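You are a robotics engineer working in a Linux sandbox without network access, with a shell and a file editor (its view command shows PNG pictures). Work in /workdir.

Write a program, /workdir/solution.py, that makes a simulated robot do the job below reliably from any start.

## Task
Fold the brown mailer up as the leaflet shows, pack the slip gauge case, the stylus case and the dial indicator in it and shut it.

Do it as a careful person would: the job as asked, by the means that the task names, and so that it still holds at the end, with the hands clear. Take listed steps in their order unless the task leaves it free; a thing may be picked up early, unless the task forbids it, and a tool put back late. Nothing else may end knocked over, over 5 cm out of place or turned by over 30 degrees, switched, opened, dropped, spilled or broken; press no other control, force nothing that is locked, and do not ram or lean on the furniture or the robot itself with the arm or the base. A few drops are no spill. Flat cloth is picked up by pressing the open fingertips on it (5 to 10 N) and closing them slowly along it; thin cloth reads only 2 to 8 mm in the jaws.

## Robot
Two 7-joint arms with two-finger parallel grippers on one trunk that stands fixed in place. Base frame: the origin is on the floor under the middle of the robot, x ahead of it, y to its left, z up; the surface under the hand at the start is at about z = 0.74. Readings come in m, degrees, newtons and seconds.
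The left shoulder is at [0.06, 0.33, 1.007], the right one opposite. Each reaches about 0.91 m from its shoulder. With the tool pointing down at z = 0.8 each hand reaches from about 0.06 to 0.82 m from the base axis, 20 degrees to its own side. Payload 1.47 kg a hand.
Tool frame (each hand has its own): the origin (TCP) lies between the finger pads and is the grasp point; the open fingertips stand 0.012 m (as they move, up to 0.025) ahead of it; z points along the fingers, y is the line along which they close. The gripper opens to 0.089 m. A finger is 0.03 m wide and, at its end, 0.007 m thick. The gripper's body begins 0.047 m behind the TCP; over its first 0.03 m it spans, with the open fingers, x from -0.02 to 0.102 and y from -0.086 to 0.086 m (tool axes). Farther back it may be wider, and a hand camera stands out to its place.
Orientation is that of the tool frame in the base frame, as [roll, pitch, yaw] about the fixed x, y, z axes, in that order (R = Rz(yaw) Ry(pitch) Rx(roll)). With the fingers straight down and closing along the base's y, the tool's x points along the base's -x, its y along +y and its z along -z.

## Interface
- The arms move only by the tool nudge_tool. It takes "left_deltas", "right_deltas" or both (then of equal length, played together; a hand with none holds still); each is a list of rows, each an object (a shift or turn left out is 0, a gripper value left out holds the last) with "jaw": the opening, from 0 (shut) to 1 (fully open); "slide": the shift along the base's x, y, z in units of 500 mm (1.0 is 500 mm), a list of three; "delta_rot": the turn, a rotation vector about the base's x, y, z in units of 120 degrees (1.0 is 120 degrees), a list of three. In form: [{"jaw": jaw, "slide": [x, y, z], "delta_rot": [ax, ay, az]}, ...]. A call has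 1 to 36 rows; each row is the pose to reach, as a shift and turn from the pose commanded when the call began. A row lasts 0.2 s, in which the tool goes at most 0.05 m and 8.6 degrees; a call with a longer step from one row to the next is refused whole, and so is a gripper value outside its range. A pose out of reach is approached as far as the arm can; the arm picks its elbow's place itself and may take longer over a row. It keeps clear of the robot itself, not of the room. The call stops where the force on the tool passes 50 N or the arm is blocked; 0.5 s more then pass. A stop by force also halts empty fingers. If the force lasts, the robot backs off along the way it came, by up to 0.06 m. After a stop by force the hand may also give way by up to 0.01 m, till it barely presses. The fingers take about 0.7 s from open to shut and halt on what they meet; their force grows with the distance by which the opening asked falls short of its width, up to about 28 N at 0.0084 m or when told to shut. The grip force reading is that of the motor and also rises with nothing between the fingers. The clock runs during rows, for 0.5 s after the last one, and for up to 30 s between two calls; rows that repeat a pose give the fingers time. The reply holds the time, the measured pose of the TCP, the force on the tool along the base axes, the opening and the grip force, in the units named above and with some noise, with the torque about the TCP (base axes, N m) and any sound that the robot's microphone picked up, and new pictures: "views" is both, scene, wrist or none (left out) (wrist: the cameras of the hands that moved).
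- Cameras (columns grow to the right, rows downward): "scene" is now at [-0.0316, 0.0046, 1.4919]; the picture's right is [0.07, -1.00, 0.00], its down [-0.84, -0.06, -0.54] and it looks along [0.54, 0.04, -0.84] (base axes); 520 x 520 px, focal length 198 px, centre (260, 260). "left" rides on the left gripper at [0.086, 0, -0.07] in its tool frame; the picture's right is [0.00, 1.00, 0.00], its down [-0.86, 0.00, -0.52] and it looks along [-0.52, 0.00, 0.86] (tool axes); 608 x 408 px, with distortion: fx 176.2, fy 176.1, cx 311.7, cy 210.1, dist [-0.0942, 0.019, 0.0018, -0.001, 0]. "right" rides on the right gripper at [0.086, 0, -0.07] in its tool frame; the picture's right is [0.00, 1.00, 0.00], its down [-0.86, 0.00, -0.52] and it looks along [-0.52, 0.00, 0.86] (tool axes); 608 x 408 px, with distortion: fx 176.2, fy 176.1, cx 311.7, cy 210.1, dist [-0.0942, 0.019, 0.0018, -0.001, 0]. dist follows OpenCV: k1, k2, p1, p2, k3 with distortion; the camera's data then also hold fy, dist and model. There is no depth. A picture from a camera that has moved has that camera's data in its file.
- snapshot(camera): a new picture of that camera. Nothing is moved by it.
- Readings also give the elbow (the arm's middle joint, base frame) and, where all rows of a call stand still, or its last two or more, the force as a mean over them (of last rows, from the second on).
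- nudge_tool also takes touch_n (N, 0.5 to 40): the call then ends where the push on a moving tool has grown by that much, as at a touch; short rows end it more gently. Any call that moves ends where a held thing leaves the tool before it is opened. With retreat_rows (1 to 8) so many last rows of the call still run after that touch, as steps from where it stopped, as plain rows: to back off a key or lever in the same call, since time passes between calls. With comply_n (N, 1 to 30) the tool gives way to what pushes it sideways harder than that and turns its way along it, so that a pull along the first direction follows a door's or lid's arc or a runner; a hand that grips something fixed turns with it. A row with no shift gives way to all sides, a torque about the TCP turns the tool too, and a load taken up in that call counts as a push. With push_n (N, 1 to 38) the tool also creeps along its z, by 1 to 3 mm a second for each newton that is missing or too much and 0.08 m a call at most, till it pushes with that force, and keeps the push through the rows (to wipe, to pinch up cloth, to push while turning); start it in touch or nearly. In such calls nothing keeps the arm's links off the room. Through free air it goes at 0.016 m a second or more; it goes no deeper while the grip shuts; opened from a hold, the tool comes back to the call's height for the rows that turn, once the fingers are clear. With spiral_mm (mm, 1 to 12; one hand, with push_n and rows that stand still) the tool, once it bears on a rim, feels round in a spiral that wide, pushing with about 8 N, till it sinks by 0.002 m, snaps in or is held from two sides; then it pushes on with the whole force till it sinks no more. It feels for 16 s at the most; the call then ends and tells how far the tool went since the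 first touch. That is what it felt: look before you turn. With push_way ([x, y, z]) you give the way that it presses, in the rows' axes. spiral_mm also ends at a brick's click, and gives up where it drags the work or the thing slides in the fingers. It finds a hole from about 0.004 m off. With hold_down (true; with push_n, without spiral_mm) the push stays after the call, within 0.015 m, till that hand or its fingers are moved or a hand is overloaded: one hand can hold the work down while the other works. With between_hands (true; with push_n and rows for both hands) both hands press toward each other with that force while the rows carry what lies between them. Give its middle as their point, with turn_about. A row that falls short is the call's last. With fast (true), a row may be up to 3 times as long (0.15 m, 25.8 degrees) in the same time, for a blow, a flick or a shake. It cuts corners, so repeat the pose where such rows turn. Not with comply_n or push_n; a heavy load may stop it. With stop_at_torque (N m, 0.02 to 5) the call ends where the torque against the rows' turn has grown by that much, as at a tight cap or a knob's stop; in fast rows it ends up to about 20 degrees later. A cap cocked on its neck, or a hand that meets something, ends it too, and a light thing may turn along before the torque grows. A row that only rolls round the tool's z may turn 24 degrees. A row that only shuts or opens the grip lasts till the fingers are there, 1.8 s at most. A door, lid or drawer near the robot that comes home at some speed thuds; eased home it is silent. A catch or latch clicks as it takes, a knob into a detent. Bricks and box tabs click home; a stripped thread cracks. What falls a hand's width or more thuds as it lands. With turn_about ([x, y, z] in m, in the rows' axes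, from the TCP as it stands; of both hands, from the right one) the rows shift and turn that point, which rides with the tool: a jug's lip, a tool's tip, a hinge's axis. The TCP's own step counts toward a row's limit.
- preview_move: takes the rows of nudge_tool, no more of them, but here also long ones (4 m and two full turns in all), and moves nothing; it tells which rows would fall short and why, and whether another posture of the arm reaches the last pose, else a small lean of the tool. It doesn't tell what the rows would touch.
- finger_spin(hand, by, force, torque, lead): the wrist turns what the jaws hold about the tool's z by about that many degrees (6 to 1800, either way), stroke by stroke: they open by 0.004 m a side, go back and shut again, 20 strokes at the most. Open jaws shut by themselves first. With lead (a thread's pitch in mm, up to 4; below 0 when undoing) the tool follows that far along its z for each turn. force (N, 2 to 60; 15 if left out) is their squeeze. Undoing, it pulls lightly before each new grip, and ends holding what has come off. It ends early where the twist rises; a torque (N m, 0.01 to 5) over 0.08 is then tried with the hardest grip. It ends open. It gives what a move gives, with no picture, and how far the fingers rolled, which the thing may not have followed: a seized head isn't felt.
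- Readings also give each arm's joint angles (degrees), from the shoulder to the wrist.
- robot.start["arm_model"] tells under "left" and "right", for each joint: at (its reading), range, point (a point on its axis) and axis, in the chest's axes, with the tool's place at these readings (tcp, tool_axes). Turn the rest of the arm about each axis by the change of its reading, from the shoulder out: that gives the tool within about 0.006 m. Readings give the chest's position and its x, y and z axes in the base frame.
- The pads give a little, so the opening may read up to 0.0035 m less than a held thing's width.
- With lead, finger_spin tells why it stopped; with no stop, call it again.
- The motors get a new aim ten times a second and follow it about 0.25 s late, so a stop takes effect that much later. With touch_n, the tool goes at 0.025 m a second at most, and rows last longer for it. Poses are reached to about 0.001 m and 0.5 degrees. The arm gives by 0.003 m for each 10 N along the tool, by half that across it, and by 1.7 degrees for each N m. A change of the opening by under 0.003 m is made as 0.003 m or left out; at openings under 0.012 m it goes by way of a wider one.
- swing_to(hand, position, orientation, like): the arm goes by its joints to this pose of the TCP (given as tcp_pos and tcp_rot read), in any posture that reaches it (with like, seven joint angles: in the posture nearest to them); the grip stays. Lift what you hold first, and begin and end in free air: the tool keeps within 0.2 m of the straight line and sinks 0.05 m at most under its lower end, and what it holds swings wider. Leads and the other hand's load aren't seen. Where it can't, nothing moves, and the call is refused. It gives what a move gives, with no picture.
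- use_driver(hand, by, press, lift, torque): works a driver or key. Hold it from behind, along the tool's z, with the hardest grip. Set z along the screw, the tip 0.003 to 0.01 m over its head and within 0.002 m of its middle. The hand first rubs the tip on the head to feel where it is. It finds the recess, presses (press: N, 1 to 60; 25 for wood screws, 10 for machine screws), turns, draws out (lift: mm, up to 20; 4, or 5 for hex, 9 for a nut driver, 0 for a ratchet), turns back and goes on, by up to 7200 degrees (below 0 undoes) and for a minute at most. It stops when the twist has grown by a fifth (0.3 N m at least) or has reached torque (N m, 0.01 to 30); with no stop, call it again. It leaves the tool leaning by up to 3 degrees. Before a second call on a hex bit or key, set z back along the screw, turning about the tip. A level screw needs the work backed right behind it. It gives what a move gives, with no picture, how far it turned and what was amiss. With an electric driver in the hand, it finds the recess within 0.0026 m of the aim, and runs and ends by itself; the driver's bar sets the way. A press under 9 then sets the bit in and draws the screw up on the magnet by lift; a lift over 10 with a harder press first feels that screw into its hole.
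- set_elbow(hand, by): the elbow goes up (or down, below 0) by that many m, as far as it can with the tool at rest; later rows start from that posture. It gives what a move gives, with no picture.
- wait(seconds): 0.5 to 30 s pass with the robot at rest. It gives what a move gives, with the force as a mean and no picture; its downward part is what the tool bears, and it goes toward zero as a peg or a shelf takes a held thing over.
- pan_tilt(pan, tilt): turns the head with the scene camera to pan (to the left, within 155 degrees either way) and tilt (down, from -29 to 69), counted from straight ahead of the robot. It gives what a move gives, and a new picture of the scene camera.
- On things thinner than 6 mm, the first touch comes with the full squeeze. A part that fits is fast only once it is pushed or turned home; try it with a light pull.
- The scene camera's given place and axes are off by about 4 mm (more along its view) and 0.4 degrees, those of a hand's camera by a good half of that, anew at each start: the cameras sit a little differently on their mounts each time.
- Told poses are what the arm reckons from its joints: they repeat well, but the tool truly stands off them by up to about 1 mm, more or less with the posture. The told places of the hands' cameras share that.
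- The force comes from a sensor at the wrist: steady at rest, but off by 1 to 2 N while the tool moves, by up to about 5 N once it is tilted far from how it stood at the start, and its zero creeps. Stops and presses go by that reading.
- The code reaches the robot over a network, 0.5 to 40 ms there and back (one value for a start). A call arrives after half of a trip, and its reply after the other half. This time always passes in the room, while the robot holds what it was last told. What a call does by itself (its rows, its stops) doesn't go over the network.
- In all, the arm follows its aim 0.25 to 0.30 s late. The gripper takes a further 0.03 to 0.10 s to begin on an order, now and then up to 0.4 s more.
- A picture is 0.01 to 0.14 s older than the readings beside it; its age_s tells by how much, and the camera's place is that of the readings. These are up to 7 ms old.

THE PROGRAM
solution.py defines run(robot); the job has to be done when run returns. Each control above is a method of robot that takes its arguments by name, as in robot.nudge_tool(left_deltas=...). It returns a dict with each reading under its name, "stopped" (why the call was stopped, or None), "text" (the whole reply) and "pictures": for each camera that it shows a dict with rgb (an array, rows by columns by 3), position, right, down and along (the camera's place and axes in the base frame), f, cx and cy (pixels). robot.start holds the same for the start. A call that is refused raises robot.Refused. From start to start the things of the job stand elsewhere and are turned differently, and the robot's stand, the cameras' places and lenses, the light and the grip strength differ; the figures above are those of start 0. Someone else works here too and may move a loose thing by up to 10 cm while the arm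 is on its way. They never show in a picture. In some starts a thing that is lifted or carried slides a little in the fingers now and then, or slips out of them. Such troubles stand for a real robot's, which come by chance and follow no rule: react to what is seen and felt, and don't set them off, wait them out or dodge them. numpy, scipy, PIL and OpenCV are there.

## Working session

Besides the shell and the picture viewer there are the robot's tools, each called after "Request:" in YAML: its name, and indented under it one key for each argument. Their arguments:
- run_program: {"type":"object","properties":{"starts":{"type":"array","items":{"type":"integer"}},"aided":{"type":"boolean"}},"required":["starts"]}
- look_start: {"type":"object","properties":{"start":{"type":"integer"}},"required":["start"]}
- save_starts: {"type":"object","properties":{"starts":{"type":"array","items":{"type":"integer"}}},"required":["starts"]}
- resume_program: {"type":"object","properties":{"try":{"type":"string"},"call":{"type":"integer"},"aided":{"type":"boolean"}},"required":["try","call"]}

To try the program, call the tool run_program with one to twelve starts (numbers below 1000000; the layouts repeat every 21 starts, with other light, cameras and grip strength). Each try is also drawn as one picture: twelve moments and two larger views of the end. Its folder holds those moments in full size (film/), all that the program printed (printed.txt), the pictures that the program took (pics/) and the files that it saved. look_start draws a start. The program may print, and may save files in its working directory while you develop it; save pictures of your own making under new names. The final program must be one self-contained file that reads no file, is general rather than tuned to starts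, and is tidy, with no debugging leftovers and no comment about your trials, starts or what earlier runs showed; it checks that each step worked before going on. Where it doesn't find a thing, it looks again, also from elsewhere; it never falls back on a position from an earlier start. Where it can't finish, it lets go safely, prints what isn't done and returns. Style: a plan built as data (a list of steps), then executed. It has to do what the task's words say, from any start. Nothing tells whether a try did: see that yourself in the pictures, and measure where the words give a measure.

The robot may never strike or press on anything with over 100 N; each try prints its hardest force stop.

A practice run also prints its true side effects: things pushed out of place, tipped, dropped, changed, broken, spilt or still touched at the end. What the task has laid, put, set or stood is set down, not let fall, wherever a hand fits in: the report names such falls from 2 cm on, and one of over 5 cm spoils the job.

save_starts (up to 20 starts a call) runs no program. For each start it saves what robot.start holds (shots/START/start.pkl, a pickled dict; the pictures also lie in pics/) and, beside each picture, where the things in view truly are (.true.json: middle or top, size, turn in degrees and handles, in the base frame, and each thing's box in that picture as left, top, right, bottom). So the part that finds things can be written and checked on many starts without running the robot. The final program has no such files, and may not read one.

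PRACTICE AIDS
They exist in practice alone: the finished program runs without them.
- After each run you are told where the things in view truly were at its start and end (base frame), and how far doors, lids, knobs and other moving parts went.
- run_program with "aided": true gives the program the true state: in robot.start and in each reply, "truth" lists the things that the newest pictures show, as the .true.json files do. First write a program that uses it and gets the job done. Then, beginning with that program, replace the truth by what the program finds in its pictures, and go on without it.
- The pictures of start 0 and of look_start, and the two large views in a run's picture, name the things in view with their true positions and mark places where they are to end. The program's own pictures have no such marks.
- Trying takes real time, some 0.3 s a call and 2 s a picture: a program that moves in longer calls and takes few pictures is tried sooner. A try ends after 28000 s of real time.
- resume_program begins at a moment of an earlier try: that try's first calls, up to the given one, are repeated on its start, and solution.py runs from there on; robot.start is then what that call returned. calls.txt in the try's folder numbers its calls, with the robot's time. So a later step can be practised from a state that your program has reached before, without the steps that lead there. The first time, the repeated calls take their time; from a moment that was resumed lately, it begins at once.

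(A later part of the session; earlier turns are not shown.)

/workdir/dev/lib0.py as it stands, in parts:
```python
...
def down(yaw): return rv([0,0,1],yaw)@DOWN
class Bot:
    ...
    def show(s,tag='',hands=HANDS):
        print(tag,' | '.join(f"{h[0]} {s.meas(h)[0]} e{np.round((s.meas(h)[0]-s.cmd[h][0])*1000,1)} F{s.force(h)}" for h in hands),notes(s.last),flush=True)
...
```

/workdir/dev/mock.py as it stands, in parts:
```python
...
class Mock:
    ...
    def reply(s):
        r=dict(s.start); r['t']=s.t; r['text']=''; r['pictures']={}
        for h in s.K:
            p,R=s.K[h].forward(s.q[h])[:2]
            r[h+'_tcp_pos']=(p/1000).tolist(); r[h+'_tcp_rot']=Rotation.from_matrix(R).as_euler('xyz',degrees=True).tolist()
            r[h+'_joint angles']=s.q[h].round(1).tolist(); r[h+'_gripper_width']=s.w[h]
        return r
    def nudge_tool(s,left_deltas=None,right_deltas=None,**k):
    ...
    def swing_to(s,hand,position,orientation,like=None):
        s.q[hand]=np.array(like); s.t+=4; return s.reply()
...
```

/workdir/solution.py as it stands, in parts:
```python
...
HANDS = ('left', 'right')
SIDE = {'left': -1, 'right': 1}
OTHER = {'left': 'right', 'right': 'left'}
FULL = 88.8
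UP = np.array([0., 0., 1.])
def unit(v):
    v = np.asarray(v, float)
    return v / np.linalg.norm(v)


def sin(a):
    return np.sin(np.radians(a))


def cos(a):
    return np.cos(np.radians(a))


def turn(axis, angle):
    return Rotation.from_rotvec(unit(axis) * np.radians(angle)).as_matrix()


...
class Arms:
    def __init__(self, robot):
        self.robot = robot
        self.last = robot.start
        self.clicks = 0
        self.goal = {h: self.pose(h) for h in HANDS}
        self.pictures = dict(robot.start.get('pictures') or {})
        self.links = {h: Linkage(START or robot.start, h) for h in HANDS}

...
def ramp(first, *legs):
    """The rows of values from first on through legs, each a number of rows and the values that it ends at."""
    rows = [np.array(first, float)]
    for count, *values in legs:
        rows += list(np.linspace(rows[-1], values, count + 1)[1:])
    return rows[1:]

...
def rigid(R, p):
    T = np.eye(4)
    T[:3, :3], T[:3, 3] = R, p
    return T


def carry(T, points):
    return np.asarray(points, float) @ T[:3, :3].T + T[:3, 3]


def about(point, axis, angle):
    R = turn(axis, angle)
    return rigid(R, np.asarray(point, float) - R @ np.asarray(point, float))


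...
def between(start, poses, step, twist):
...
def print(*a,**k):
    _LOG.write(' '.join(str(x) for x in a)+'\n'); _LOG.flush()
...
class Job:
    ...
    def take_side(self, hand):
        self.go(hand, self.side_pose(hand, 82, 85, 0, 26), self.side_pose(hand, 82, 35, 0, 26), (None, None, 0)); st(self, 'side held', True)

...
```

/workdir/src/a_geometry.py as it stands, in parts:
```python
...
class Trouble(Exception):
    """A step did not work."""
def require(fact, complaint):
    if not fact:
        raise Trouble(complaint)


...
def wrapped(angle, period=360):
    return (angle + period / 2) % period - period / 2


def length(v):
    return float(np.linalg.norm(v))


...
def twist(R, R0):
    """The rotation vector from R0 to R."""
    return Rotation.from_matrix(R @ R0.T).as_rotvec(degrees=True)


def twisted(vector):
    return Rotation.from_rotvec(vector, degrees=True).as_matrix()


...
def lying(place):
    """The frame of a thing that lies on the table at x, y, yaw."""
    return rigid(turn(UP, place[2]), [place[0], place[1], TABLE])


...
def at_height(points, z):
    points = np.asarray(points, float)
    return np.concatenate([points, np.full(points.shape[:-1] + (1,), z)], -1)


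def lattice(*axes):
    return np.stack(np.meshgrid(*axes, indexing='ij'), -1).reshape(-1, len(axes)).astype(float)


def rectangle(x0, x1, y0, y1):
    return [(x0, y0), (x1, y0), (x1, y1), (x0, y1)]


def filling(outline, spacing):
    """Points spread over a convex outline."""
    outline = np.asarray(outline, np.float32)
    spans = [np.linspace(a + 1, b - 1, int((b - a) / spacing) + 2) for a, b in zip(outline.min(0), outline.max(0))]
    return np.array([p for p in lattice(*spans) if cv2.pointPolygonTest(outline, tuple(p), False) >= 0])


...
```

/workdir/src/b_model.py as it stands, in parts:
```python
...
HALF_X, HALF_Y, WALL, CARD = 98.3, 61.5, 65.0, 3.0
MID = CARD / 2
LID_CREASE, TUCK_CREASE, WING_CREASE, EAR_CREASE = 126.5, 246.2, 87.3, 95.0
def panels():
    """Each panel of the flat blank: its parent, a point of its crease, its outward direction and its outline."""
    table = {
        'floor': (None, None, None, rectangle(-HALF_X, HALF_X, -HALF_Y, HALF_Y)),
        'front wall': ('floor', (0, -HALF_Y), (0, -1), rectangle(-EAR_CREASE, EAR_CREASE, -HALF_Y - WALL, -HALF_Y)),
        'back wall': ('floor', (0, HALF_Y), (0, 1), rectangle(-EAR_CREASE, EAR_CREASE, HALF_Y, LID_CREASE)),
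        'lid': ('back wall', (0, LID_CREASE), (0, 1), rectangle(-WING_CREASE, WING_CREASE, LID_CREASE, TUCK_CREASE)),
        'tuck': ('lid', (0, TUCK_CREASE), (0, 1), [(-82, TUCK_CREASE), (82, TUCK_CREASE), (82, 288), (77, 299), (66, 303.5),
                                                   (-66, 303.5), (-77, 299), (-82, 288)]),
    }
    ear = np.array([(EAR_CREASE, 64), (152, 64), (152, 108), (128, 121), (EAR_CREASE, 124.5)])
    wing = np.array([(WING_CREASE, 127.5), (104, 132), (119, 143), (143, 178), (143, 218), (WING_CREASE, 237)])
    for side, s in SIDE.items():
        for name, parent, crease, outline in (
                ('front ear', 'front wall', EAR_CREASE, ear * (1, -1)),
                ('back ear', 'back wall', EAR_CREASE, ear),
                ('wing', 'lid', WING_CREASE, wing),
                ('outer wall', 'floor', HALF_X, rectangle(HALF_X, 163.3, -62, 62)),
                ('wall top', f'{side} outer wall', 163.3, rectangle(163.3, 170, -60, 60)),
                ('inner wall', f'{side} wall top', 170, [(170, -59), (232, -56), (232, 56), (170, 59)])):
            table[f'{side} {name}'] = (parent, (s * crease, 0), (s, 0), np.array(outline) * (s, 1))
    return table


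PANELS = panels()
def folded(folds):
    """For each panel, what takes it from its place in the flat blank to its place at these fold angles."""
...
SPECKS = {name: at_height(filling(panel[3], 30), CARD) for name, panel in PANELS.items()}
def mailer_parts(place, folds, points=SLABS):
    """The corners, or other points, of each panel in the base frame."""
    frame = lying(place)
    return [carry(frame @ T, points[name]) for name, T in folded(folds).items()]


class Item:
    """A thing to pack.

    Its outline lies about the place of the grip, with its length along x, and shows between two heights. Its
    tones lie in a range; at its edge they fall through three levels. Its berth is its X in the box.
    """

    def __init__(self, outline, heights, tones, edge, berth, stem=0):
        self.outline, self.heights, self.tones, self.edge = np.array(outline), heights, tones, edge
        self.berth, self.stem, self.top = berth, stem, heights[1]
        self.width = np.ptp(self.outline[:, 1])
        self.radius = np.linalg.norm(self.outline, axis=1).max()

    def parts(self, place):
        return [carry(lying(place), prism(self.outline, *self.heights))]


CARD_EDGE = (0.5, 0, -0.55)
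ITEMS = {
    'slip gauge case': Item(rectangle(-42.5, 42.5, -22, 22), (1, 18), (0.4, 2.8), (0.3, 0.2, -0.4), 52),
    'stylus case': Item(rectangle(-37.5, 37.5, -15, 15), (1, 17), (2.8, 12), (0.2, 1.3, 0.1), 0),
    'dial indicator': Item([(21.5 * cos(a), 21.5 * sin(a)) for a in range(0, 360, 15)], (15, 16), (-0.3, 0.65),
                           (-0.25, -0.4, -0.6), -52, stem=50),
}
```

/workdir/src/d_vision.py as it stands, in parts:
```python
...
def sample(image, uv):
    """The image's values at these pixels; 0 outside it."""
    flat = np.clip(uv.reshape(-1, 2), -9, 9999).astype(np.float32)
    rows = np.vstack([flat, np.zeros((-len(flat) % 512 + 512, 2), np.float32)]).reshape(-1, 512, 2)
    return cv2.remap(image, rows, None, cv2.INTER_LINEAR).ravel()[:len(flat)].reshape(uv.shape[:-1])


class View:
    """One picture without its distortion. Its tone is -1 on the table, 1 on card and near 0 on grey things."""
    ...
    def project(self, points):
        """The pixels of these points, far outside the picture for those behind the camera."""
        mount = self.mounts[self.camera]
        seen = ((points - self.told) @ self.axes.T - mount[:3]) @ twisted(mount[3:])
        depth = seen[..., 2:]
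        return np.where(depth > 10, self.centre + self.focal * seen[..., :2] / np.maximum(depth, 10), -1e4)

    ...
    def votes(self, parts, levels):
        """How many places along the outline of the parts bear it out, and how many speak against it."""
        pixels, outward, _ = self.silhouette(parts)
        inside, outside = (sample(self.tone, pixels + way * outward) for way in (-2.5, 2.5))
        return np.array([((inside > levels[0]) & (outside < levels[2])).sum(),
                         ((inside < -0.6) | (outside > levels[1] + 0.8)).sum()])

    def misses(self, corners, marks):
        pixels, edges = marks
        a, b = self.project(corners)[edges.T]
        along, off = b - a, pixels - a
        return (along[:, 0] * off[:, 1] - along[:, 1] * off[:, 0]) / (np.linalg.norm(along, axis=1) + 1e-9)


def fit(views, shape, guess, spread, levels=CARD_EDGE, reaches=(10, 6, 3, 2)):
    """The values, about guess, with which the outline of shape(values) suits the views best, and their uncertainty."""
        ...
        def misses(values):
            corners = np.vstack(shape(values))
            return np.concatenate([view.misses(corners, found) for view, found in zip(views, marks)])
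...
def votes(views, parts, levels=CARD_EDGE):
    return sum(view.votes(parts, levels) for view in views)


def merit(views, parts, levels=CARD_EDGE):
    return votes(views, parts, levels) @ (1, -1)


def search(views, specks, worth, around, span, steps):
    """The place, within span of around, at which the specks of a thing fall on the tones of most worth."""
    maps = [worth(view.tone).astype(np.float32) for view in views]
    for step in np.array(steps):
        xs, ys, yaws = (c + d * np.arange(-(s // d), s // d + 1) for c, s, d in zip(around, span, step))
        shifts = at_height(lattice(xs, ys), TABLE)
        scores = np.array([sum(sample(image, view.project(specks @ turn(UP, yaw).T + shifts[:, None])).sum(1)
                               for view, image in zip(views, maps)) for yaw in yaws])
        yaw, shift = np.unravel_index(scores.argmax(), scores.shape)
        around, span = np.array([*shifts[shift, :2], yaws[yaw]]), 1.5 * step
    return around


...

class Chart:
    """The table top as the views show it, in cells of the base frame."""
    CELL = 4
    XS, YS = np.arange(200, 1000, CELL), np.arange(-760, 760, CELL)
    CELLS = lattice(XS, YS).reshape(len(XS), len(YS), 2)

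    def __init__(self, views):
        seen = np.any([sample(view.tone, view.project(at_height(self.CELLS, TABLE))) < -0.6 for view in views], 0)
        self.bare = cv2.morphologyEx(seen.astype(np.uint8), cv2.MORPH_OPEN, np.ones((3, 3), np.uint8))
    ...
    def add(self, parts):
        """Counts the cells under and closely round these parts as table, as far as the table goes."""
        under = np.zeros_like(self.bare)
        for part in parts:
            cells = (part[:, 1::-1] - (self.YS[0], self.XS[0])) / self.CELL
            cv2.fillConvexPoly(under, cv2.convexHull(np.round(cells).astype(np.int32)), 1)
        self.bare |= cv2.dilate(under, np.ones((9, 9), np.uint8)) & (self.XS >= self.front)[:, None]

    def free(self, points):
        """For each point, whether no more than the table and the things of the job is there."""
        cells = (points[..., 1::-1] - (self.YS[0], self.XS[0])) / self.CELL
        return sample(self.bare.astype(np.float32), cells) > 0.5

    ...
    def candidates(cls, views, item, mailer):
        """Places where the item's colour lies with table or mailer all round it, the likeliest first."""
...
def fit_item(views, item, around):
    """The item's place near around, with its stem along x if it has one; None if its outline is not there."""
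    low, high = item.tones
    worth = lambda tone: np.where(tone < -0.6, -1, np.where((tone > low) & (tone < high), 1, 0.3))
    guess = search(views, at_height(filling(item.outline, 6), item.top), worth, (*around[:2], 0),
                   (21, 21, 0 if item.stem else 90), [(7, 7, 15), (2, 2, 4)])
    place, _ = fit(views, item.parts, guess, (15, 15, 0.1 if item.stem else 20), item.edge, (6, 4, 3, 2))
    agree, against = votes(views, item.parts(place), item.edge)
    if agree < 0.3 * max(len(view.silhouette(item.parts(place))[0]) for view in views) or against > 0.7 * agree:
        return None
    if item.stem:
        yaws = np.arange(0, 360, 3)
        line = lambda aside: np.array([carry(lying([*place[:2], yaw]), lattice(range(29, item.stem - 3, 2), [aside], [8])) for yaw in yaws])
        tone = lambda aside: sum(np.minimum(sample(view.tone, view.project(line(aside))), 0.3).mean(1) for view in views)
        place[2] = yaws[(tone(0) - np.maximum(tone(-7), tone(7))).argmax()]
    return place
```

```bash
cd /workdir/runs; for r in 027 028 037; do echo == $r; cut -c1-215 ${r}_start10/log.txt | head -22; done
```

```text
== 027
x t193 L(-95.8,4.1,9.1) F(0.3,0.3,0.2) w3 R(85.2,-26.5,25.4) F(0.2,-0.2,0.2) w30 B(-1,-2,2) y-90 t0 fw=91 lbe=90 lfe=90 rbe=92 rfe=93 riw=56 row=90 rwt=99 
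77 t194 L(-95.2,3.8,8.9) F(1.6,-0.6,-0.3) w3 R(88.4,-25.5,25.7) F(-1.1,0.1,0.0) w24 B(0,-1,2) y-90 t0 fw=91 lbe=89 lfe=89 rbe=92 rfe=92 riw=61 row=90 rwt=99 
81 t195 L(-95.2,3.7,9.0) F(2.2,-0.4,-0.1) w3 R(90.1,-25.1,27.2) F(-2.0,0.4,-0.5) w22 B(1,-1,2) y-90 t0 fw=91 lbe=89 lfe=89 rbe=90 rfe=90 riw=64 row=89 rwt=97 
85 t196 L(-95.1,3.6,9.0) F(2.5,-0.9,-0.1) w3 R(90.7,-25.0,27.2) F(-2.3,0.3,0.0) w22 B(1,-1,2) y-90 t0 fw=91 lbe=88 lfe=88 rbe=90 rfe=90 riw=66 row=89 rwt=96 
89 t197 L(-94.5,3.6,8.9) F(3.4,-1.1,0.1) w3 R(92.7,-25.0,27.7) F(-3.2,0.7,0.3) w20 B(2,-1,2) y-90 t0 fw=91 lbe=88 lfe=88 rbe=90 rfe=90 riw=75 row=89 rwt=90 
92 t197 L(-94.0,3.4,8.8) F(4.4,-0.6,0.0) w3 R(93.5,-25.0,28.0) F(-3.6,0.1,3.0) w20 B(3,-1,2) y-90 t0 fw=91 lbe=88 lfe=88 rbe=90 rfe=90 riw=75 row=89 rwt=90 
squeezed t198 L(-94.2,3.5,8.9) F(4.0,-1.0,0.2) w3 R(93.6,-24.8,28.0) F(-4.0,0.4,2.3) w20 B(3,-1,2) y-90 t0 fw=91 lbe=88 lfe=88 rbe=90 rfe=90 riw=75 row=89 rwt=89 
level t199 L(-94.7,3.8,8.9) F(3.6,-0.3,0.0) w3 R(92.8,-24.5,28.0) F(-1.3,-1.3,8.7) w20 B(2,-1,1) y-90 t0 fw=91 lbe=88 lfe=88 rbe=90 rfe=90 riw=76 row=89 rwt=89 
down t200 L(-94.9,3.8,9.0) F(3.2,0.3,-0.1) w3 R(92.7,-24.4,27.9) F(1.6,-3.9,18.3) w20 B(2,-1,1) y-90 t0 fw=91 lbe=88 lfe=88 rbe=90 rfe=90 riw=76 row=89 rwt=89 
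open t202 L(-96.8,4.2,9.4) F(-0.5,-0.2,0.9) w3 R(95.5,-25.8,89.4) F(0.6,-0.0,-0.1) w30 B(-1,0,1) y-90 t0 bw~88 lbe=90 lfe=90 rbe=89 rfe=89 riw=44 row=53 rwt=58 
== 028
x t193 L(-95.8,4.1,9.1) F(0.3,0.3,0.2) w3 R(85.2,-26.5,25.4) F(0.2,-0.2,0.2) w30 B(-1,-2,2) y-90 t0 bw=89 fw=91 lbe=90 lfe=90 riw=56 row=90 rwt=99 
deep t194 L(-95.9,3.9,9.0) F(0.3,-0.5,0.0) w3 R(83.0,-25.2,11.9) F(0.3,0.8,2.9) w45 B(-1,-2,1) y-90 t0 bw=89 fw=91 lbe=90 lfe=90 riw=55 row=90 rwt=99 
68 t195 L(-95.4,3.9,9.1) F(0.8,-0.9,-0.1) w3 R(86.1,-25.2,10.6) F(-0.7,0.5,0.6) w38 B(0,-2,2) y-90 t0 bw=89 fw=91 lbe=90 lfe=90 riw=59 row=90 rwt=98 
73 t196 L(-95.3,3.9,9.2) F(1.8,-0.8,0.0) w3 R(88.0,-24.9,10.8) F(-1.6,0.5,0.2) w35 B(1,-1,2) y-90 t0 bw=89 fw=91 lbe=89 lfe=89 riw=62 row=90 rwt=98 
78 t197 L(-95.5,3.9,9.2) F(2.2,-0.6,0.1) w3 R(90.2,-25.0,11.0) F(-1.5,0.6,1.4) w30 B(1,-1,1) y-90 t0 bw=89 fw=91 lbe=89 lfe=89 riw=77 row=89 rwt=88 
STOPPED stopped in row 1 (right hand): the held thing left the tool; the commanded pose is now the measured one
83 t199 L(-96.1,4.2,9.0) F(0.0,0.0,0.4) w3 R(93.0,-25.2,9.9) F(0.6,-0.1,0.0) w20 B(-1,-1,2) y-90 t0 bw=89 fw=91 lbe=90 lfe=90 riw=105 row=90 rwt=70 
88 t199 L(-95.6,3.9,9.4) F(1.3,-0.7,0.2) w3 R(94.1,-25.2,10.5) F(-1.5,0.6,0.0) w16 B(0,-2,2) y-90 t0 bw=89 fw=91 lbe=89 lfe=89 riw=105 row=90 rwt=70 
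91 t200 L(-96.3,4.2,9.3) F(1.5,-0.6,0.5) w3 R(95.0,-25.1,10.1) F(-1.3,0.6,0.1) w9 B(0,-1,2) y-90 t0 bw=89 fw=90 lbe=89 lfe=89 riw=102 row=90 rwt=78 
squeezed t201 L(-96.0,4.1,9.3) F(1.1,-0.5,0.6) w3 R(95.3,-25.1,9.8) F(-0.6,0.3,0.0) w9 B(0,-1,2) y-90 t0 bw=89 fw=90 lbe=89 lfe=89 riw=102 row=90 rwt=78 
21.3
down t202 L(-96.2,4.0,9.3) F(0.8,-0.5,0.6) w3 R(95.0,-24.9,9.2) F(2.0,-1.8,7.2) w9 B(0,-1,1) y-90 t0 bw=89 fw=90 lbe=89 lfe=89 riw=102 row=90 rwt=78 
open t204 L(-96.2,4.1,9.4) F(-0.1,-0.4,0.8) w3 R(95.9,-24.9,85.7) F(0.8,0.2,0.0) w30 B(-1,-1,2) y-90 t0 bw=89 fw=90 lbe=90 lfe=90 riw=100 row=90 rwt=80 
== 037
x t292 L(-158.8,-38.2,186.0) F(0.2,-0.1,-0.2) w16 R(55.2,-68.4,158.0) F(1.2,-0.8,3.1) w3 B(-1,-0,2) y-89 t0 bw=91 fw=90 llw=88 low=90 lwt=93 lid=54 riw=87 rlw=88 row=90 rwt=92 
SWING left [ 11.  12.   1.  86.   8. 119. 103.] [ 10.2  12.4   1.5  85.9   8.2 119.1 103.4] 5.0
straddled t301 L(-25.7,-26.3,135.0) F(-0.2,0.8,0.3) w75 q[23,45,6,66,13,103,118] R(55.7,-68.2,157.7) F(1.2,-0.4,1.9) w3 q[-28,24,30,138,86,79,-33] B(-1,1,2) y-89 t0 bw=91 fw=90 liw=86 llw=88 low=90 lwt=93 lid=54 riw
folded t304 L(-24.7,-27.9,112.7) F(1.4,1.4,2.7) w62 q[33,15,3,114,-0,52,126] R(57.9,-56.4,107.3) F(0.3,-1.2,0.1) w3 q[-26,36,28,132,82,76,-125] B(4,4,3) y-89 t1 bw~117 fw=90 liw=86 llw=88 low=90 lwt=93 lid=53 riw=87
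folded t307 L(-26.4,-32.7,124.7) F(-1.2,2.2,2.7) w77 q[28,27,4,94,8,77,119] R(57.9,-70.7,133.9) F(1.1,-2.4,1.1) w3 q[-27,29,28,137,84,78,-76] B(2,3,1) y-89 t0 bw~116 fw=90 liw=86 llw=88 low=90 lwt=93 lid=53 riw=87 r
opened t308 L(-26.2,-33.1,124.4) F(-1.0,1.5,2.7) w76 R(58.5,-70.7,131.4) F(1.2,-0.0,-0.1) w24 B(2,3,1) y-89 t0 bw~116 fw=90 liw=86 llw=88 low=90 lwt=93 lid=53 riw=87 rlw=88 row=90 rwt=92 tf=40 
handed t309 L(-25.6,-33.4,124.5) F(-1.4,1.3,2.8) w76 R(128.8,-71.5,131.3) F(1.2,0.1,-0.1) w24 B(2,3,1) y-89 t0 bw~117 fw=90 liw=86 llw=88 low=90 lwt=93 lid=53 riw=87 rlw=88 row=90 rwt=92 tf=40 
holder t310 L(-25.6,-33.2,124.3) F(-0.2,1.0,2.4) w76 q[28,27,4,94,8,77,118] R(94.8,10.1,76.0) F(1.0,-0.3,-0.1) w0 q[-19,30,23,124,74,61,-57] B(2,3,1) y-89 t0 bw~117 fw=90 liw=86 llw=88 low=90 lwt=93 lid=53 riw=87 rl
held t312 L(-25.6,-33.5,124.4) F(-0.4,1.2,2.2) w76 R(93.9,9.6,71.2) F(3.0,-6.2,17.7) w0 B(2,3,1) y-89 t0 bw~117 fw=90 liw=86 llw=88 low=90 lwt=93 lid=53 riw=87 rlw=89 row=90 rwt=92 tf=40 
tucked t314 L(-25.7,-15.2,102.3) F(-1.5,-3.6,2.1) w43 q[40,9,-2,129,-24,29,147] R(94.1,12.2,71.8) F(1.3,-0.5,14.0) w0 q[-20,31,23,123,74,61,-59] B(2,10,1) y-91 t0 bw~118 fw=90 liw=86 llw=88 low=90 lwt=93 lid=59 riw=
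entered t316 L(-25.0,-21.5,84.5) F(-0.8,-1.7,2.8) w44 q[54,10,-16,135,-52,19,176] R(94.1,12.2,71.7) F(1.5,-0.2,14.1) w0 q[-20,31,23,123,74,61,-59] B(2,10,1) y-91 t0 bw~123 fw=90 liw=86 llw=89 low=90 lwt=93 lid=69 ri
turned t318 L(-24.9,-39.1,98.5) F(-0.5,1.4,3.2) w70 q[36,20,-2,108,7,60,120] R(94.1,12.2,71.7) F(1.4,-0.6,14.3) w0 q[-20,31,23,123,74,61,-59] B(2,10,1) y-91 t0 bw~124 fw=89 liw=86 llw=89 low=90 lwt=93 lid=71 riw=87 
down t319 L(-25.1,-43.1,79.3) F(-0.2,1.3,3.2) w70 R(94.1,12.2,71.7) F(1.4,-0.6,14.4) w0 B(2,10,1) y-91 t0 bw~131 fw=89 lfe=90 liw=87 llw=89 lwt=93 lid=85 riw=87 rlw=88 row=90 rwt=93 tf=94 
pressed t323 L(-24.9,-39.0,68.0) F(-1.3,4.3,8.9) w72 R(94.1,12.2,71.7) F(1.4,-0.4,14.2) w0 B(2,10,1) y-91 t0 bw~133 fw=89 lfe=90 liw=87 llw=89 lwt=93 lid=91 riw=87 rlw=88 row=90 rwt=93 tf=89 
free t325 L(-25.5,-43.4,140.7) F(-0.4,0.3,0.0) w70 R(95.5,10.6,144.9) F(1.0,-0.1,-0.1) w0 B(2,-1,1) y-91 t0 bw~134 fw=89 lfe=90 liw=87 llw=89 lwt=93 lid=91 riw=87 rlw=88 row=90 rwt=93 tf=89 
end t337 L(-75.6,-43.1,180.8) F(-0.5,-0.1,0.3) w70 R(145.2,10.0,184.8) F(0.8,-0.0,0.0) w0  bw=91 fw=89 liw=87 llw=89 low=90 lwt=93 lid=91 riw=87 rlw=88 row=90 rwt=93 tf=89 
```

```bash
cd /workdir/runs; cut -c1-215 026_start10/log.txt | head -14;  cut -c1-215 019_start10/log.txt | head -8; cut -c1-200 031_start10/log.txt | head -7; sed -n '/^def run/,$p' 033_start10/solution.py; cut -c1-230 032_start10/log.txt | sed -n '18,24p'; tail -3 026_start10/calls.txt; ls 018_start10/pics 021_start10/pics 032_start10/pics 037_start10/pics | grep png | tr '\n' ' '
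```

```text
x t168 L(-94.2,5.2,8.0) F(-0.6,0.7,22.6) w3 R(35.3,-61.6,91.4) F(0.6,-0.1,-0.1) w30 B(0,-0,1) y-91 t0 bw=90 fw=92 lbe=91 lfe=91 rbe=92 rfe=93 
x t170 L(-94.2,5.2,7.9) F(-0.9,1.3,22.4) w3 R(155.5,-61.0,132.0) F(0.3,-0.3,0.2) w30 B(0,-0,1) y-91 t0 bw=90 fw=92 lbe=91 lfe=91 rfe=93 
up t171 L(-95.3,2.3,7.9) F(0.8,2.4,11.8) w3 R(155.6,-61.4,130.9) F(0.3,-0.2,0.2) w30 B(-1,-2,1) y-91 t0 bw=90 fw=92 lbe=91 lfe=91 rfe=93 
up t172 L(-97.2,-1.0,8.0) F(0.7,0.4,4.8) w3 R(155.5,-61.3,130.9) F(0.4,-0.2,0.1) w30 B(-2,-5,1) y-90 t0 bw=90 fw=92 lbe=91 lfe=90 rfe=93 
up t172 L(-98.4,-2.2,7.7) F(0.6,-0.6,2.2) w3 R(155.5,-61.3,130.9) F(0.4,-0.1,0.0) w30 B(-3,-6,2) y-90 t0 bw=90 fw=92 lbe=90 lfe=90 rfe=93 
up t173 L(-99.6,-2.7,8.8) F(0.3,-0.2,0.0) w3 R(155.5,-61.3,130.9) F(0.4,-0.1,0.0) w30 B(-4,-6,2) y-90 t0 bw=90 fw=92 lbe=90 lfe=90 rfe=93 
up t174 L(-99.6,-2.9,9.9) F(0.0,-0.2,0.1) w3 R(155.5,-61.3,130.9) F(0.4,-0.1,0.0) w30 B(-4,-6,3) y-90 t1 bw=90 fw=92 lbe=90 lfe=90 rfe=93 
SWING right [ -92.   75.   84.  135.  -47.   52. -155.] [ -91.5   75.1   83.6  135.3  -46.8   51.7 -154.9] 3.6999999999999886
beside t179 L(-95.2,5.1,10.0) F(0.1,0.0,0.1) w3 q[36,19,-8,135,-31,12,-123] R(249.9,-25.0,8.0) F(0.3,-0.1,0.1) w0 q[-87,77,74,134,-52,46,-156] B(0,0,3) y-90 t1 bw=90 fw=92 lbe=90 lfe=90 
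rolled t180 L(-95.5,5.5,11.3) F(0.1,0.4,0.6) w3 R(249.9,-25.2,8.3) F(0.4,-0.2,0.1) w0 B(-1,0,17) y-90 t8 bw=90 fw=92 lbe=90 lfe=90 low=5 
under t181 L(-96.9,5.6,10.6) F(-0.6,0.4,-0.1) w3 R(214.5,-25.5,20.3) F(1.4,-0.3,-0.2) w0 B(-2,0,17) y-90 t8 bw=90 fw=92 lbe=90 lfe=90 low=6 row=3 rwt=2 
level t182 L(-96.3,5.4,9.7) F(-1.0,0.3,0.0) w3 R(214.5,-25.1,20.1) F(1.6,-0.2,-0.6) w0 B(-1,0,4) y-90 t1 bw=90 fw=92 lbe=90 lfe=90 riw=7 row=13 rwt=8 
rising t184 L(-96.2,4.5,8.9) F(-0.5,-0.2,0.0) w3 R(178.0,-25.2,85.6) F(1.3,0.1,-1.0) w0 B(-1,-1,4) y-90 t1 bw=90 fw=92 lbe=90 lfe=90 riw=6 row=44 rwt=7 
risen t186 L(-96.3,4.6,8.7) F(-0.9,-0.1,-0.1) w3 q[36,19,-9,135,-30,12,-124] R(105.4,-25.6,111.2) F(1.6,-0.2,0.2) w0 q[-78,86,80,138,-45,35,-150] B(-1,-1,2) y-90 t0 bw~89 fw=91 lbe=90 lfe=90 rfe=93 riw=6 row=83 rwt=
pinched t85 L(-34.8,-73.0,40.7) F(0.1,2.4,5.4) w3 q[68,9,-21,142,110,3,-159] R(170.6,155.1,125.5) F(1.0,0.3,0.1) w0 q[4,52,-22,92,92,108,-143] B(2,6,1) y-93 t0 bw=78 fw=66 
upright t86 L(-33.6,-62.3,44.6) F(-0.0,-1.1,9.6) w3 q[61,14,-28,134,51,30,-100] R(170.7,115.6,125.6) F(0.9,0.2,0.0) w0 q[4,52,-22,92,92,108,-143] B(4,-0,1) y-90 t0 bw=76 fw=88 
behind t89 L(-36.4,-61.5,44.0) F(-4.2,-1.5,10.3) w3 q[61,14,-28,134,51,29,-99] R(144.6,83.6,39.0) F(7.6,1.6,4.5) w0 q[13,53,-26,100,91,97,-150] B(0,2,1) y-89 t0 bw=76 fw=88 rbe=2 
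pushed t91 L(-36.2,-61.5,43.9) F(-3.1,-1.3,9.9) w3 R(115.5,28.5,38.9) F(2.3,0.6,1.4) w0 B(0,2,2) y-90 t0 bw=88 fw=88 rbe=70 
backed t93 L(-35.9,-61.7,43.8) F(-3.2,-1.3,9.7) w3 R(88.3,43.9,38.3) F(2.2,2.6,-0.5) w40 B(1,1,2) y-90 t0 bw=89 fw=88 rbe=108 
squeezed t96 L(-36.8,-61.8,43.6) F(-4.8,-2.5,10.4) w3 R(74.4,61.9,38.1) F(6.5,3.5,0.1) w6 B(0,1,2) y-90 t0 bw=89 fw=88 rbe=172 rlw=-4 
left t100 L(-34.6,-62.1,43.4) F(-1.3,-1.1,8.9) w3 R(179.5,44.9,38.8) F(0.4,0.2,0.8) w43 B(3,-0,1) y-91 t0 bw=79 fw=88 rbe=93 
behind t101 L(-34.5,-62.1,43.3) F(-1.0,-0.6,8.2) w3 q[61,14,-28,134,51,30,-100] R(140.6,-82.8,36.3) F(0.9,0.2,0.4) w0 q[19,37,-28,134,86,94,-169] B(3,-0,1) y-91 t0 bw=79 fw=88 rbe=93 
x t248 L(-93.4,-19.9,79.0) F(0.0,0.0,-0.1) w0 R(95.9,-25.0,114.9) F(0.4,0.1,0.1) w26 B(1,-0,1) y-90 t0 bw~87 fw=91 lbe=34 lfe=87 lwt=29 riw=87 row=90 rwt=92 
probe54 t252 L(-183.8,-19.9,139.0) F(0.2,-0.2,0.0) w0 R(53.6,-24.2,58.5) F(-0.1,-0.6,0.8) w50 B(1,-0,1) y-90 t0 bw=88 fw=91 lbe=34 lfe=87 riw=87 row=90 rwt=92 
probe48 t256 L(-183.8,-19.9,139.0) F(-0.0,-0.3,0.2) w0 R(46.7,-25.4,20.0) F(0.3,-0.2,0.0) w50 B(2,-0,1) y-90 t0 bw=88 fw=91 lbe=34 lfe=87 riw=87 row=90 rwt=92 
probe42 t260 L(-183.8,-19.9,139.0) F(-0.3,-0.2,-0.2) w0 R(41.6,-24.5,13.7) F(0.3,-0.3,0.1) w50 B(3,-0,1) y-90 t0 bw=88 fw=91 lbe=34 lfe=87 riw=87 row=90 rwt=92 
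probe36 t265 L(-183.8,-19.9,139.0) F(-0.3,-0.1,-0.1) w0 R(37.0,-25.4,8.5) F(0.3,-0.7,0.1) w50 B(3,-1,1) y-90 t0 bw=88 fw=91 lbe=34 lfe=87 riw=87 row=90 rwt=92 
probe30 t269 L(-183.8,-19.9,138.9) F(-0.1,-0.1,0.0) w0 R(29.7,-24.4,4.6) F(0.5,-0.2,0.0) w50 B(3,-1,1) y-90 t0 bw=88 fw=91 lbe=34 lfe=87 riw=87 row=90 rwt=92 
[500.4419   2.0749 740.    ] -89.86454337316394
def run(robot):
    j=Job(robot)
    j.set_frame([501.3,4.6,740],-90.5); st(j,'x')
    j.shut()
[501.       4.6667 740.    ] -90.0
SWING left [ -31.   52.   97.   77.  -52.  104. -167.] [ -31.3   49.8   94.6   77.1  -50.1  102.4 -168.3] 1.6999999999999886
SWING right [ -29.   51.   96.   76.  -52.  104. -167.] [ -29.6   49.4   93.7   76.1  -49.9  102.5 -167.6] 2.3999999999999773
over t262 L(-117.1,64.4,192.0) F(-0.1,0.0,0.2) w66 q[-38,57,91,95,-56,89,-163] R(116.7,65.5,191.0) F(0.3,-0.3,0.0) w66 q[-36,57,90,94,-56,89,-163] B(-0,0,1) y-90 t0 bw~89 lbe=90 low=90 lwt=93 rbe=90 riw=87 row=90 rwt=92 
biting t264 L(-116.0,54.2,146.3) F(-2.4,0.3,-0.2) w24 q[-39,58,88,100,-58,84,-161] R(116.0,55.2,146.4) F(2.6,-0.1,-0.3) w24 q[-37,58,88,99,-58,84,-161] B(2,-0,2) y-90 t0 bw~89 lbe=90 llw=16 low=90 lwt=93 rbe=90 riw=87 rlw=15 row=9
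pinched t271 L(-107.0,41.1,146.6) F(-2.0,0.2,-0.3) w3 R(106.1,41.7,146.3) F(2.5,-0.2,-0.3) w3 B(-0,1,2) y-91 t0 bw~90 lbe=90 llw=51 low=90 lwt=93 rbe=90 riw=87 rlw=49 row=90 rwt=92 
folded t273 L(-84.5,33.6,146.2) F(-3.0,0.3,-0.2) w3 q[-36,52,84,102,-52,79,-113] R(84.0,35.3,145.6) F(3.3,-0.3,-0.4) w3 q[-34,52,84,101,-52,79,-113] B(-1,0,2) y-91 t0 bw~90 lbe=90 liw=86 llw=97 lwt=93 rbe=90 riw=87 rlw=96 row=90 r
110 200.9 s nudge_tool
111 201.7 s nudge_tool
112 204.0 s nudge_tool
000_left.png 000_right.png 000_scene.png 024_left.png 027_left.png 036_right.png 054_right.png 054_scene.png 086_left.png 086_scene.png 107_left.png 107_scene.png 161_left.png 168_right.png 181_scene.png 186_left.png 186_right.png 186_scene.png 191_scene.png 193_left.png 193_right.png 193_scene.png 194_scene.png 199_right.png 203_left.png 207_left.png 208_left.png 210_left.png 218_left.png 218_right.png 218_scene.png 209_left.png 217_left.png 220_left.png 226_left.png 226_right.png 226_scene.png 
```

View /workdir/runs/037_start10/film.png

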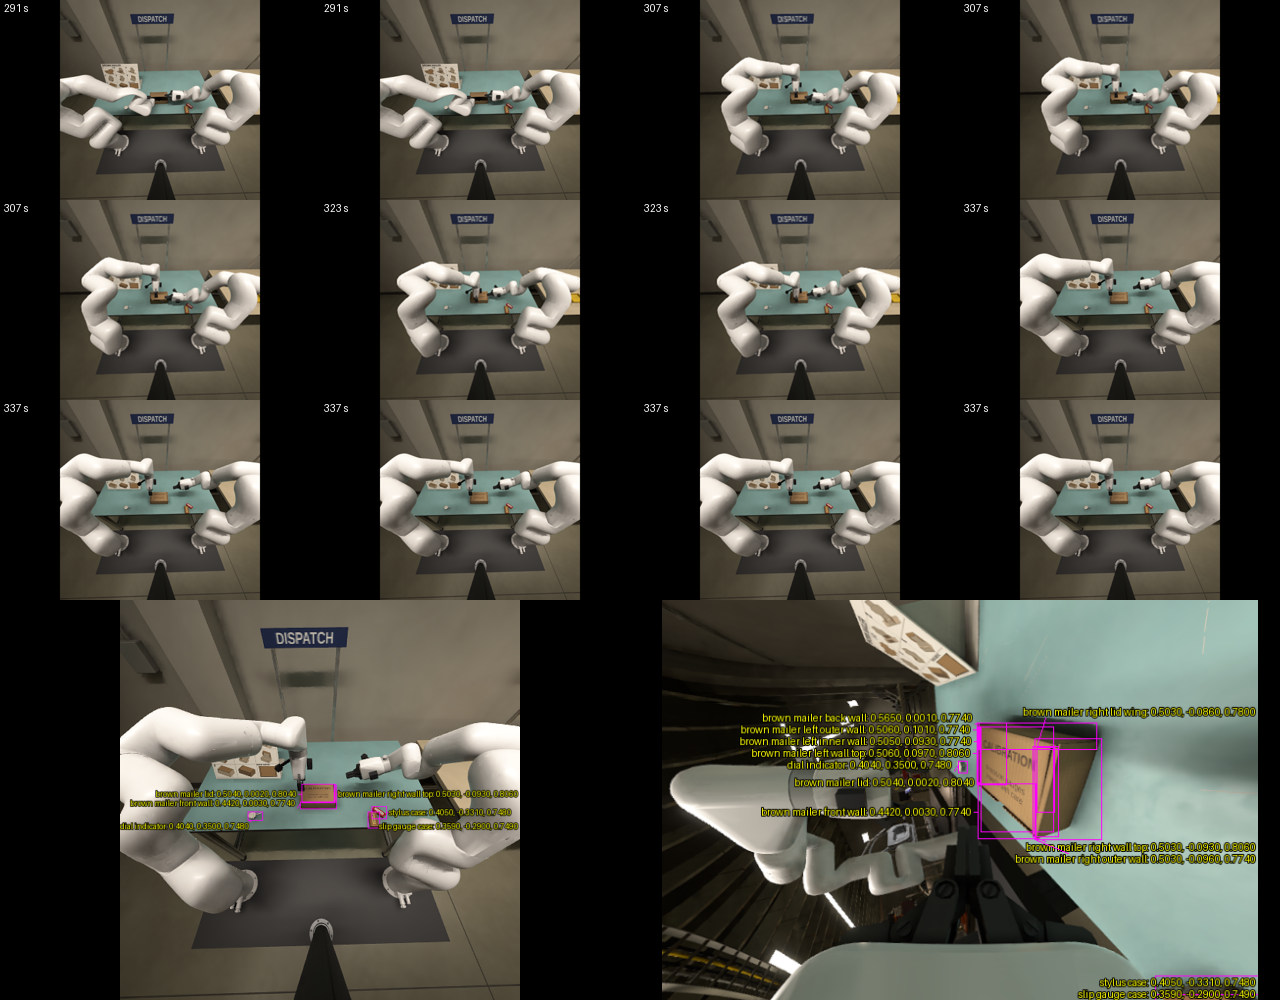

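```bash
cd /workdir/src && cat > c_arms.py <<'EOF'


# ---------------------------------------------------------------- the arms

def aim(along, camera):
    """The tool's axes with the fingers pointing along that way and the camera on that side."""
    z = unit(along)
    x = unit(np.asarray(camera, float) - z * (z @ np.asarray(camera, float)))
    return np.stack([x, np.cross(z, x), z], 1)


def from_side(s, lean):
    return aim([-s * sin(lean), 0, -cos(lean)], [-s * cos(lean), 0, sin(lean)])


def from_front(lean):
    return aim([0, sin(lean), -cos(lean)], [0, -cos(lean), -sin(lean)])


def tips_ahead(opening):
    return np.sqrt(55.0 ** 2 - (opening / 2 - 9) ** 2) - 29.9


DOWN = aim(-UP, [-1, 0, 0])
STAY = (None, None, None)
POSTURES = {
    'elbow up': (22, 9, 6, 119, -4, 49, -149),
    'elbow out': (-90, 75, 84, 135, -47, 52, -155),
    'over the wing': (-34, 50, 101, 83, -50, 104, -164),
    'level': (-26, 22, 28, 135, 86, 80, -19),
    'camera out': (20, 0, 10, 110, 0, 70, 110),
}


class Dropped(Trouble):
    """A carried thing left the fingers."""


class Linkage:
    """The kinematics of one arm."""

    def __init__(self, start, hand):
        model = start['arm_model'][hand]
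        chest = rigid(np.array(start['chest axes']).T, np.array(start['chest position']) * 1000)
        self.at = np.array(model['at'])
        self.low, self.high = np.array(model['range']).T
        self.points = carry(chest, np.array(model['point']) * 1000)
        self.axes = np.array([chest[:3, :3] @ unit(a) for a in model['axis']])
        self.cross = np.array([np.cross(np.eye(3), a) for a in self.axes])
        tool = Rotation.from_matrix(np.array(model['tool_axes']).T).as_matrix()
        self.tool = chest @ rigid(tool, np.array(model['tcp']) * 1000)

    def forward(self, q):
        """The tool's pose, and a point and the direction of each joint's axis."""
        angles = (q - self.at)[:, None, None]
        turns = np.eye(3) + sin(angles) * self.cross + (1 - cos(angles)) * self.cross @ self.cross
        R, p, points, axes = np.eye(3), np.zeros(3), [], []
        for point, axis, step in zip(self.points, self.axes, turns):
            points.append(R @ point + p)
            axes.append(R @ axis)
            R = R @ step
            p = points[-1] - R @ point
        return R @ self.tool[:3, 3] + p, R @ self.tool[:3, :3], np.array(points), np.array(axes)

    def solve(self, q, p, R, rounds=12):
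        """The posture nearest to q that reaches the pose, and by how much it misses."""
        for _ in range(rounds):
            here, facing, points, axes = self.forward(q)
            error = np.concatenate([(p - here) / 300, np.radians(twist(R, facing))])
            miss = length(error)
            if miss < 1e-3:
                break
            J = np.hstack([np.cross(axes, here - points) / 300, axes]).T
            for _ in range(2):
                step = np.degrees(J.T @ np.linalg.solve(J @ J.T + 1e-3 * np.eye(6), error * min(1, 0.4 / miss)))
                blocked = ((q <= self.low) & (step < 0)) | ((q >= self.high) & (step > 0))
                if not blocked.any():
                    break
                J = J * ~blocked
            q = np.clip(q + step, self.low, self.high)
        return q, miss

    def margin(self, q, poses):
        """How near the joints come to their ends along these poses; -1 if the arm cannot follow them."""
        least = 90
        for p, R in between(self.forward(q)[:2], poses, 60, 15):
            q, miss = self.solve(q, p, R)
            if miss > 0.01:
                return -1
            least = min(least, *(q - self.low), *(self.high - q))
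        return least


class Arms:
    """Moves the hands through points, each a position, an orientation and an opening, or None for no change."""

    def __init__(self, robot):
        self.robot, self.last = robot, robot.start
        self.clicks = 0
        self.carried = {}
        self.goal = {hand: self.pose(hand) for hand in HANDS}
        self.links = {hand: Linkage(robot.start, hand) for hand in HANDS}

    def pose(self, hand):
        return (np.array(self.last[hand + '_tcp_pos']) * 1000,
                Rotation.from_euler('xyz', self.last[hand + '_tcp_rot'], degrees=True).as_matrix())

    def force(self, hand):
        return np.array(self.last[hand + '_contact_force'])

    def opening(self, hand):
        return self.last[hand + '_gripper_width'] * 1000

    def joints(self, hand):
        return np.array(self.last[hand + '_joint angles'])

    def sync(self, *hands):
        self.goal.update({hand: self.pose(hand) for hand in hands})

    def note(self, reply):
        self.last = reply
        self.clicks += sum(line.count('click') for line in reply['text'].split('\n') if line.startswith('heard'))

    def wait(self, seconds):
        self.note(self.robot.wait(seconds=seconds))

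    def can_follow(self, hand, points):
        return self.links[hand].margin(self.joints(hand), [point[:2] for point in points]) > 6

    def swing(self, hand, posture, R):
        """Changes the arm's posture, high up and away from the work."""
        p = np.array([420, -220 * SIDE[hand], TABLE + 330])
        here = self.goal[hand][0]
        if here[2] < p[2] - 40:
            self.move({hand: [(np.array([*here[:2], p[2] - 40]), None, None)]})
        like, _ = self.links[hand].solve(np.array(POSTURES[posture], float), p, R, rounds=40)
        self.note(self.robot.swing_to(hand=hand, position=(p / 1000).tolist(), like=like.tolist(),
                                      orientation=Rotation.from_matrix(R).as_euler('xyz', degrees=True).tolist()))
        self.sync(hand)
        dbg('SWING', hand, posture, like.round(), self.joints(hand), self.last['t'], self.last['stopped'])  #D
        require(length(self.goal[hand][0] - p) < 30, f'the {hand} arm did not get into its posture')

    def rows(self, paths, step):
        """The paths cut into rows that the hands go through together."""
        rows = {hand: [(*self.goal[hand], None)] for hand in paths}
        for index in range(max(map(len, paths.values()))):
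            legs = {}
            for hand, path in paths.items():
                (p0, R0, _), (p, R, jaw) = rows[hand][-1], path[index] if index < len(path) else STAY
                legs[hand] = (p0, R0, np.zeros(3) if p is None else p - p0, np.zeros(3) if R is None else twist(R, R0), jaw)
            count = max(1, *(int(np.ceil(max(length(leg[2]) / step, length(leg[3]) / 8.3))) for leg in legs.values()))
            for hand, (p0, R0, shift, roll, jaw) in legs.items():
                rows[hand] += [(p0 + shift * k / count, twisted(roll * k / count) @ R0, jaw) for k in range(1, count + 1)]
        return {hand: path[1:] for hand, path in rows.items()}

    def deltas(self, hand, rows):
        p0, R0 = self.goal[hand]
        return [{'slide': ((p - p0) / 500).tolist(), 'delta_rot': (twist(R, R0) / 120).tolist(),
                 **({} if jaw is None else {'jaw': float(np.clip(jaw / FULL, 0, 1))})} for p, R, jaw in rows]

    def move(self, paths, step=40, **options):
        """Tells whether the hands came to the end of their paths, and not to a touch."""
        restarts = 0
        while any(paths.values()):
            rows = self.rows(paths, step)
            self.note(self.robot.nudge_tool(**{hand + '_deltas': self.deltas(hand, rows[hand][:36]) for hand in rows}, **options))
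            stopped, done = self.last['stopped'], 36
            if stopped:
                dbg('STOP', stopped) if 'as much' not in stopped else None  #D
                self.sync(*(HANDS if 'left the tool' in stopped else rows))
            else:
                for hand in rows:
                    self.arrive(hand, *rows[hand][:36][-1][:2], pushing='push_n' in options)
            for hand, width in self.carried.items():
                if self.arms_lost(hand, width):
                    self.carried = {}
                    raise Dropped('it slipped out of the fingers')
            if stopped and 'left the tool' in stopped and restarts < 6:
                row = re.search(r'row (\d+)', stopped)
                done, restarts = int(row.group(1)) - 1 if row else 0, restarts + 1
            elif stopped:
                require('touch_n' in options, stopped)
                return False
            paths = {hand: rows[hand][done:] for hand in rows}
        return True

    def arms_lost(self, hand, width):
        return self.opening(hand) < width - 9

    def arrive(self, hand, p, R, pushing):
        """Keeps track of the pose that the next rows count from."""
        here, facing = self.pose(hand)
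        miss, askew, give = length(here - p), length(twist(facing, R)), length(self.force(hand))
        require(pushing or (miss < 20 + give and askew < 6), f'the {hand} hand fell short by {miss:.0f} mm and {askew:.0f} degrees')
        astray = pushing or miss > 1.0 + 0.8 * give or askew > 0.8 + 0.5 * give
        self.goal[hand] = (here, facing) if astray else (p, R)
        dbg('  astray', hand, (here - p).round(1), round(askew, 1), round(give, 1), self.last['t']) if astray and not pushing and miss + askew > 3 else None  #D
EOF
python3 - <<'EOF'
s=open('/workdir/src/c_arms.py').read()
s=s.replace("if self.arms_lost(hand, width):","if self.opening(hand) < width - 9:").replace('''    def arms_lost(self, hand, width):
        return self.opening(hand) < width - 9

''','')
open('/workdir/src/c_arms.py','w').write(s)
s=open('/workdir/src/d_vision.py').read()
i=s.index('def search(views'); j=s.index('class Chart')
s=s[:i]+'''def search(views, specks, worth, around, span, steps, count=1):
    """Places, within span of around, at which the specks of a thing fall on the tones of most worth."""
    maps = [worth(view.tone).astype(np.float32) for view in views]

    def scored(around, span, step):
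        xs, ys, yaws = (c + d * np.arange(-(s // d), s // d + 1) for c, s, d in zip(around, span, step))
        shifts = at_height(lattice(xs, ys), TABLE)[:, None]
        scores = [sum(sample(image, view.project(specks @ turn(UP, yaw).T + shifts)).sum(1) for view, image in zip(views, maps))
                  for yaw in yaws]
        return lattice(xs, ys, yaws), np.transpose(scores).ravel()
    coarse, fine = np.array(steps)
    places, scores = scored(around, span, coarse)
    for _ in range(count):
        best = places[scores.argmax()]
        scores[(np.abs(places - best) < 2.5 * coarse).all(1)] = -np.inf
        near, worths = scored(best, coarse, fine)
        yield near[worths.argmax()]


def search_mailer(views, folds, around, span):
    specks = np.vstack(mailer_parts((0, 0, 0), folds, SPECKS)) - TABLE * UP
    return search(views, specks, lambda tone: np.interp(tone, (-0.9, -0.3, 0.5, 0.9), (-1.5, 0, 0, 1)), around, span,
                  [(25, 25, 10), (6, 6, 2.5)], count=5)


'''+s[j:]
s=s.replace('''    guess = search(views, at_height(filling(item.outline, 6), item.top), worth, (*around[:2], 0),
                   (21, 21, 0 if item.stem else 90), [(7, 7, 15), (2, 2, 4)])''','''    guess, = search(views, at_height(filling(item.outline, 6), item.top), worth, (*around[:2], 0),
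                    (21, 21, 0 if item.stem else 90), [(7, 7, 15), (2, 2, 3)])''')
s+='''

def find_item(views, item, mailer):
    for around in Chart.candidates(views, item, mailer):
        place = fit_item(views, item, around)
        if place is not None:
            return place
    return None


class Eyes:
    """The three cameras, with what has been learnt of their colour casts and of how they sit on their mounts."""

    def __init__(self, robot):
        self.robot = robot
        self.casts = {}
        self.mounts = {camera: np.zeros(6) for camera in ('scene', *HANDS)}

    def views(self, *cameras):
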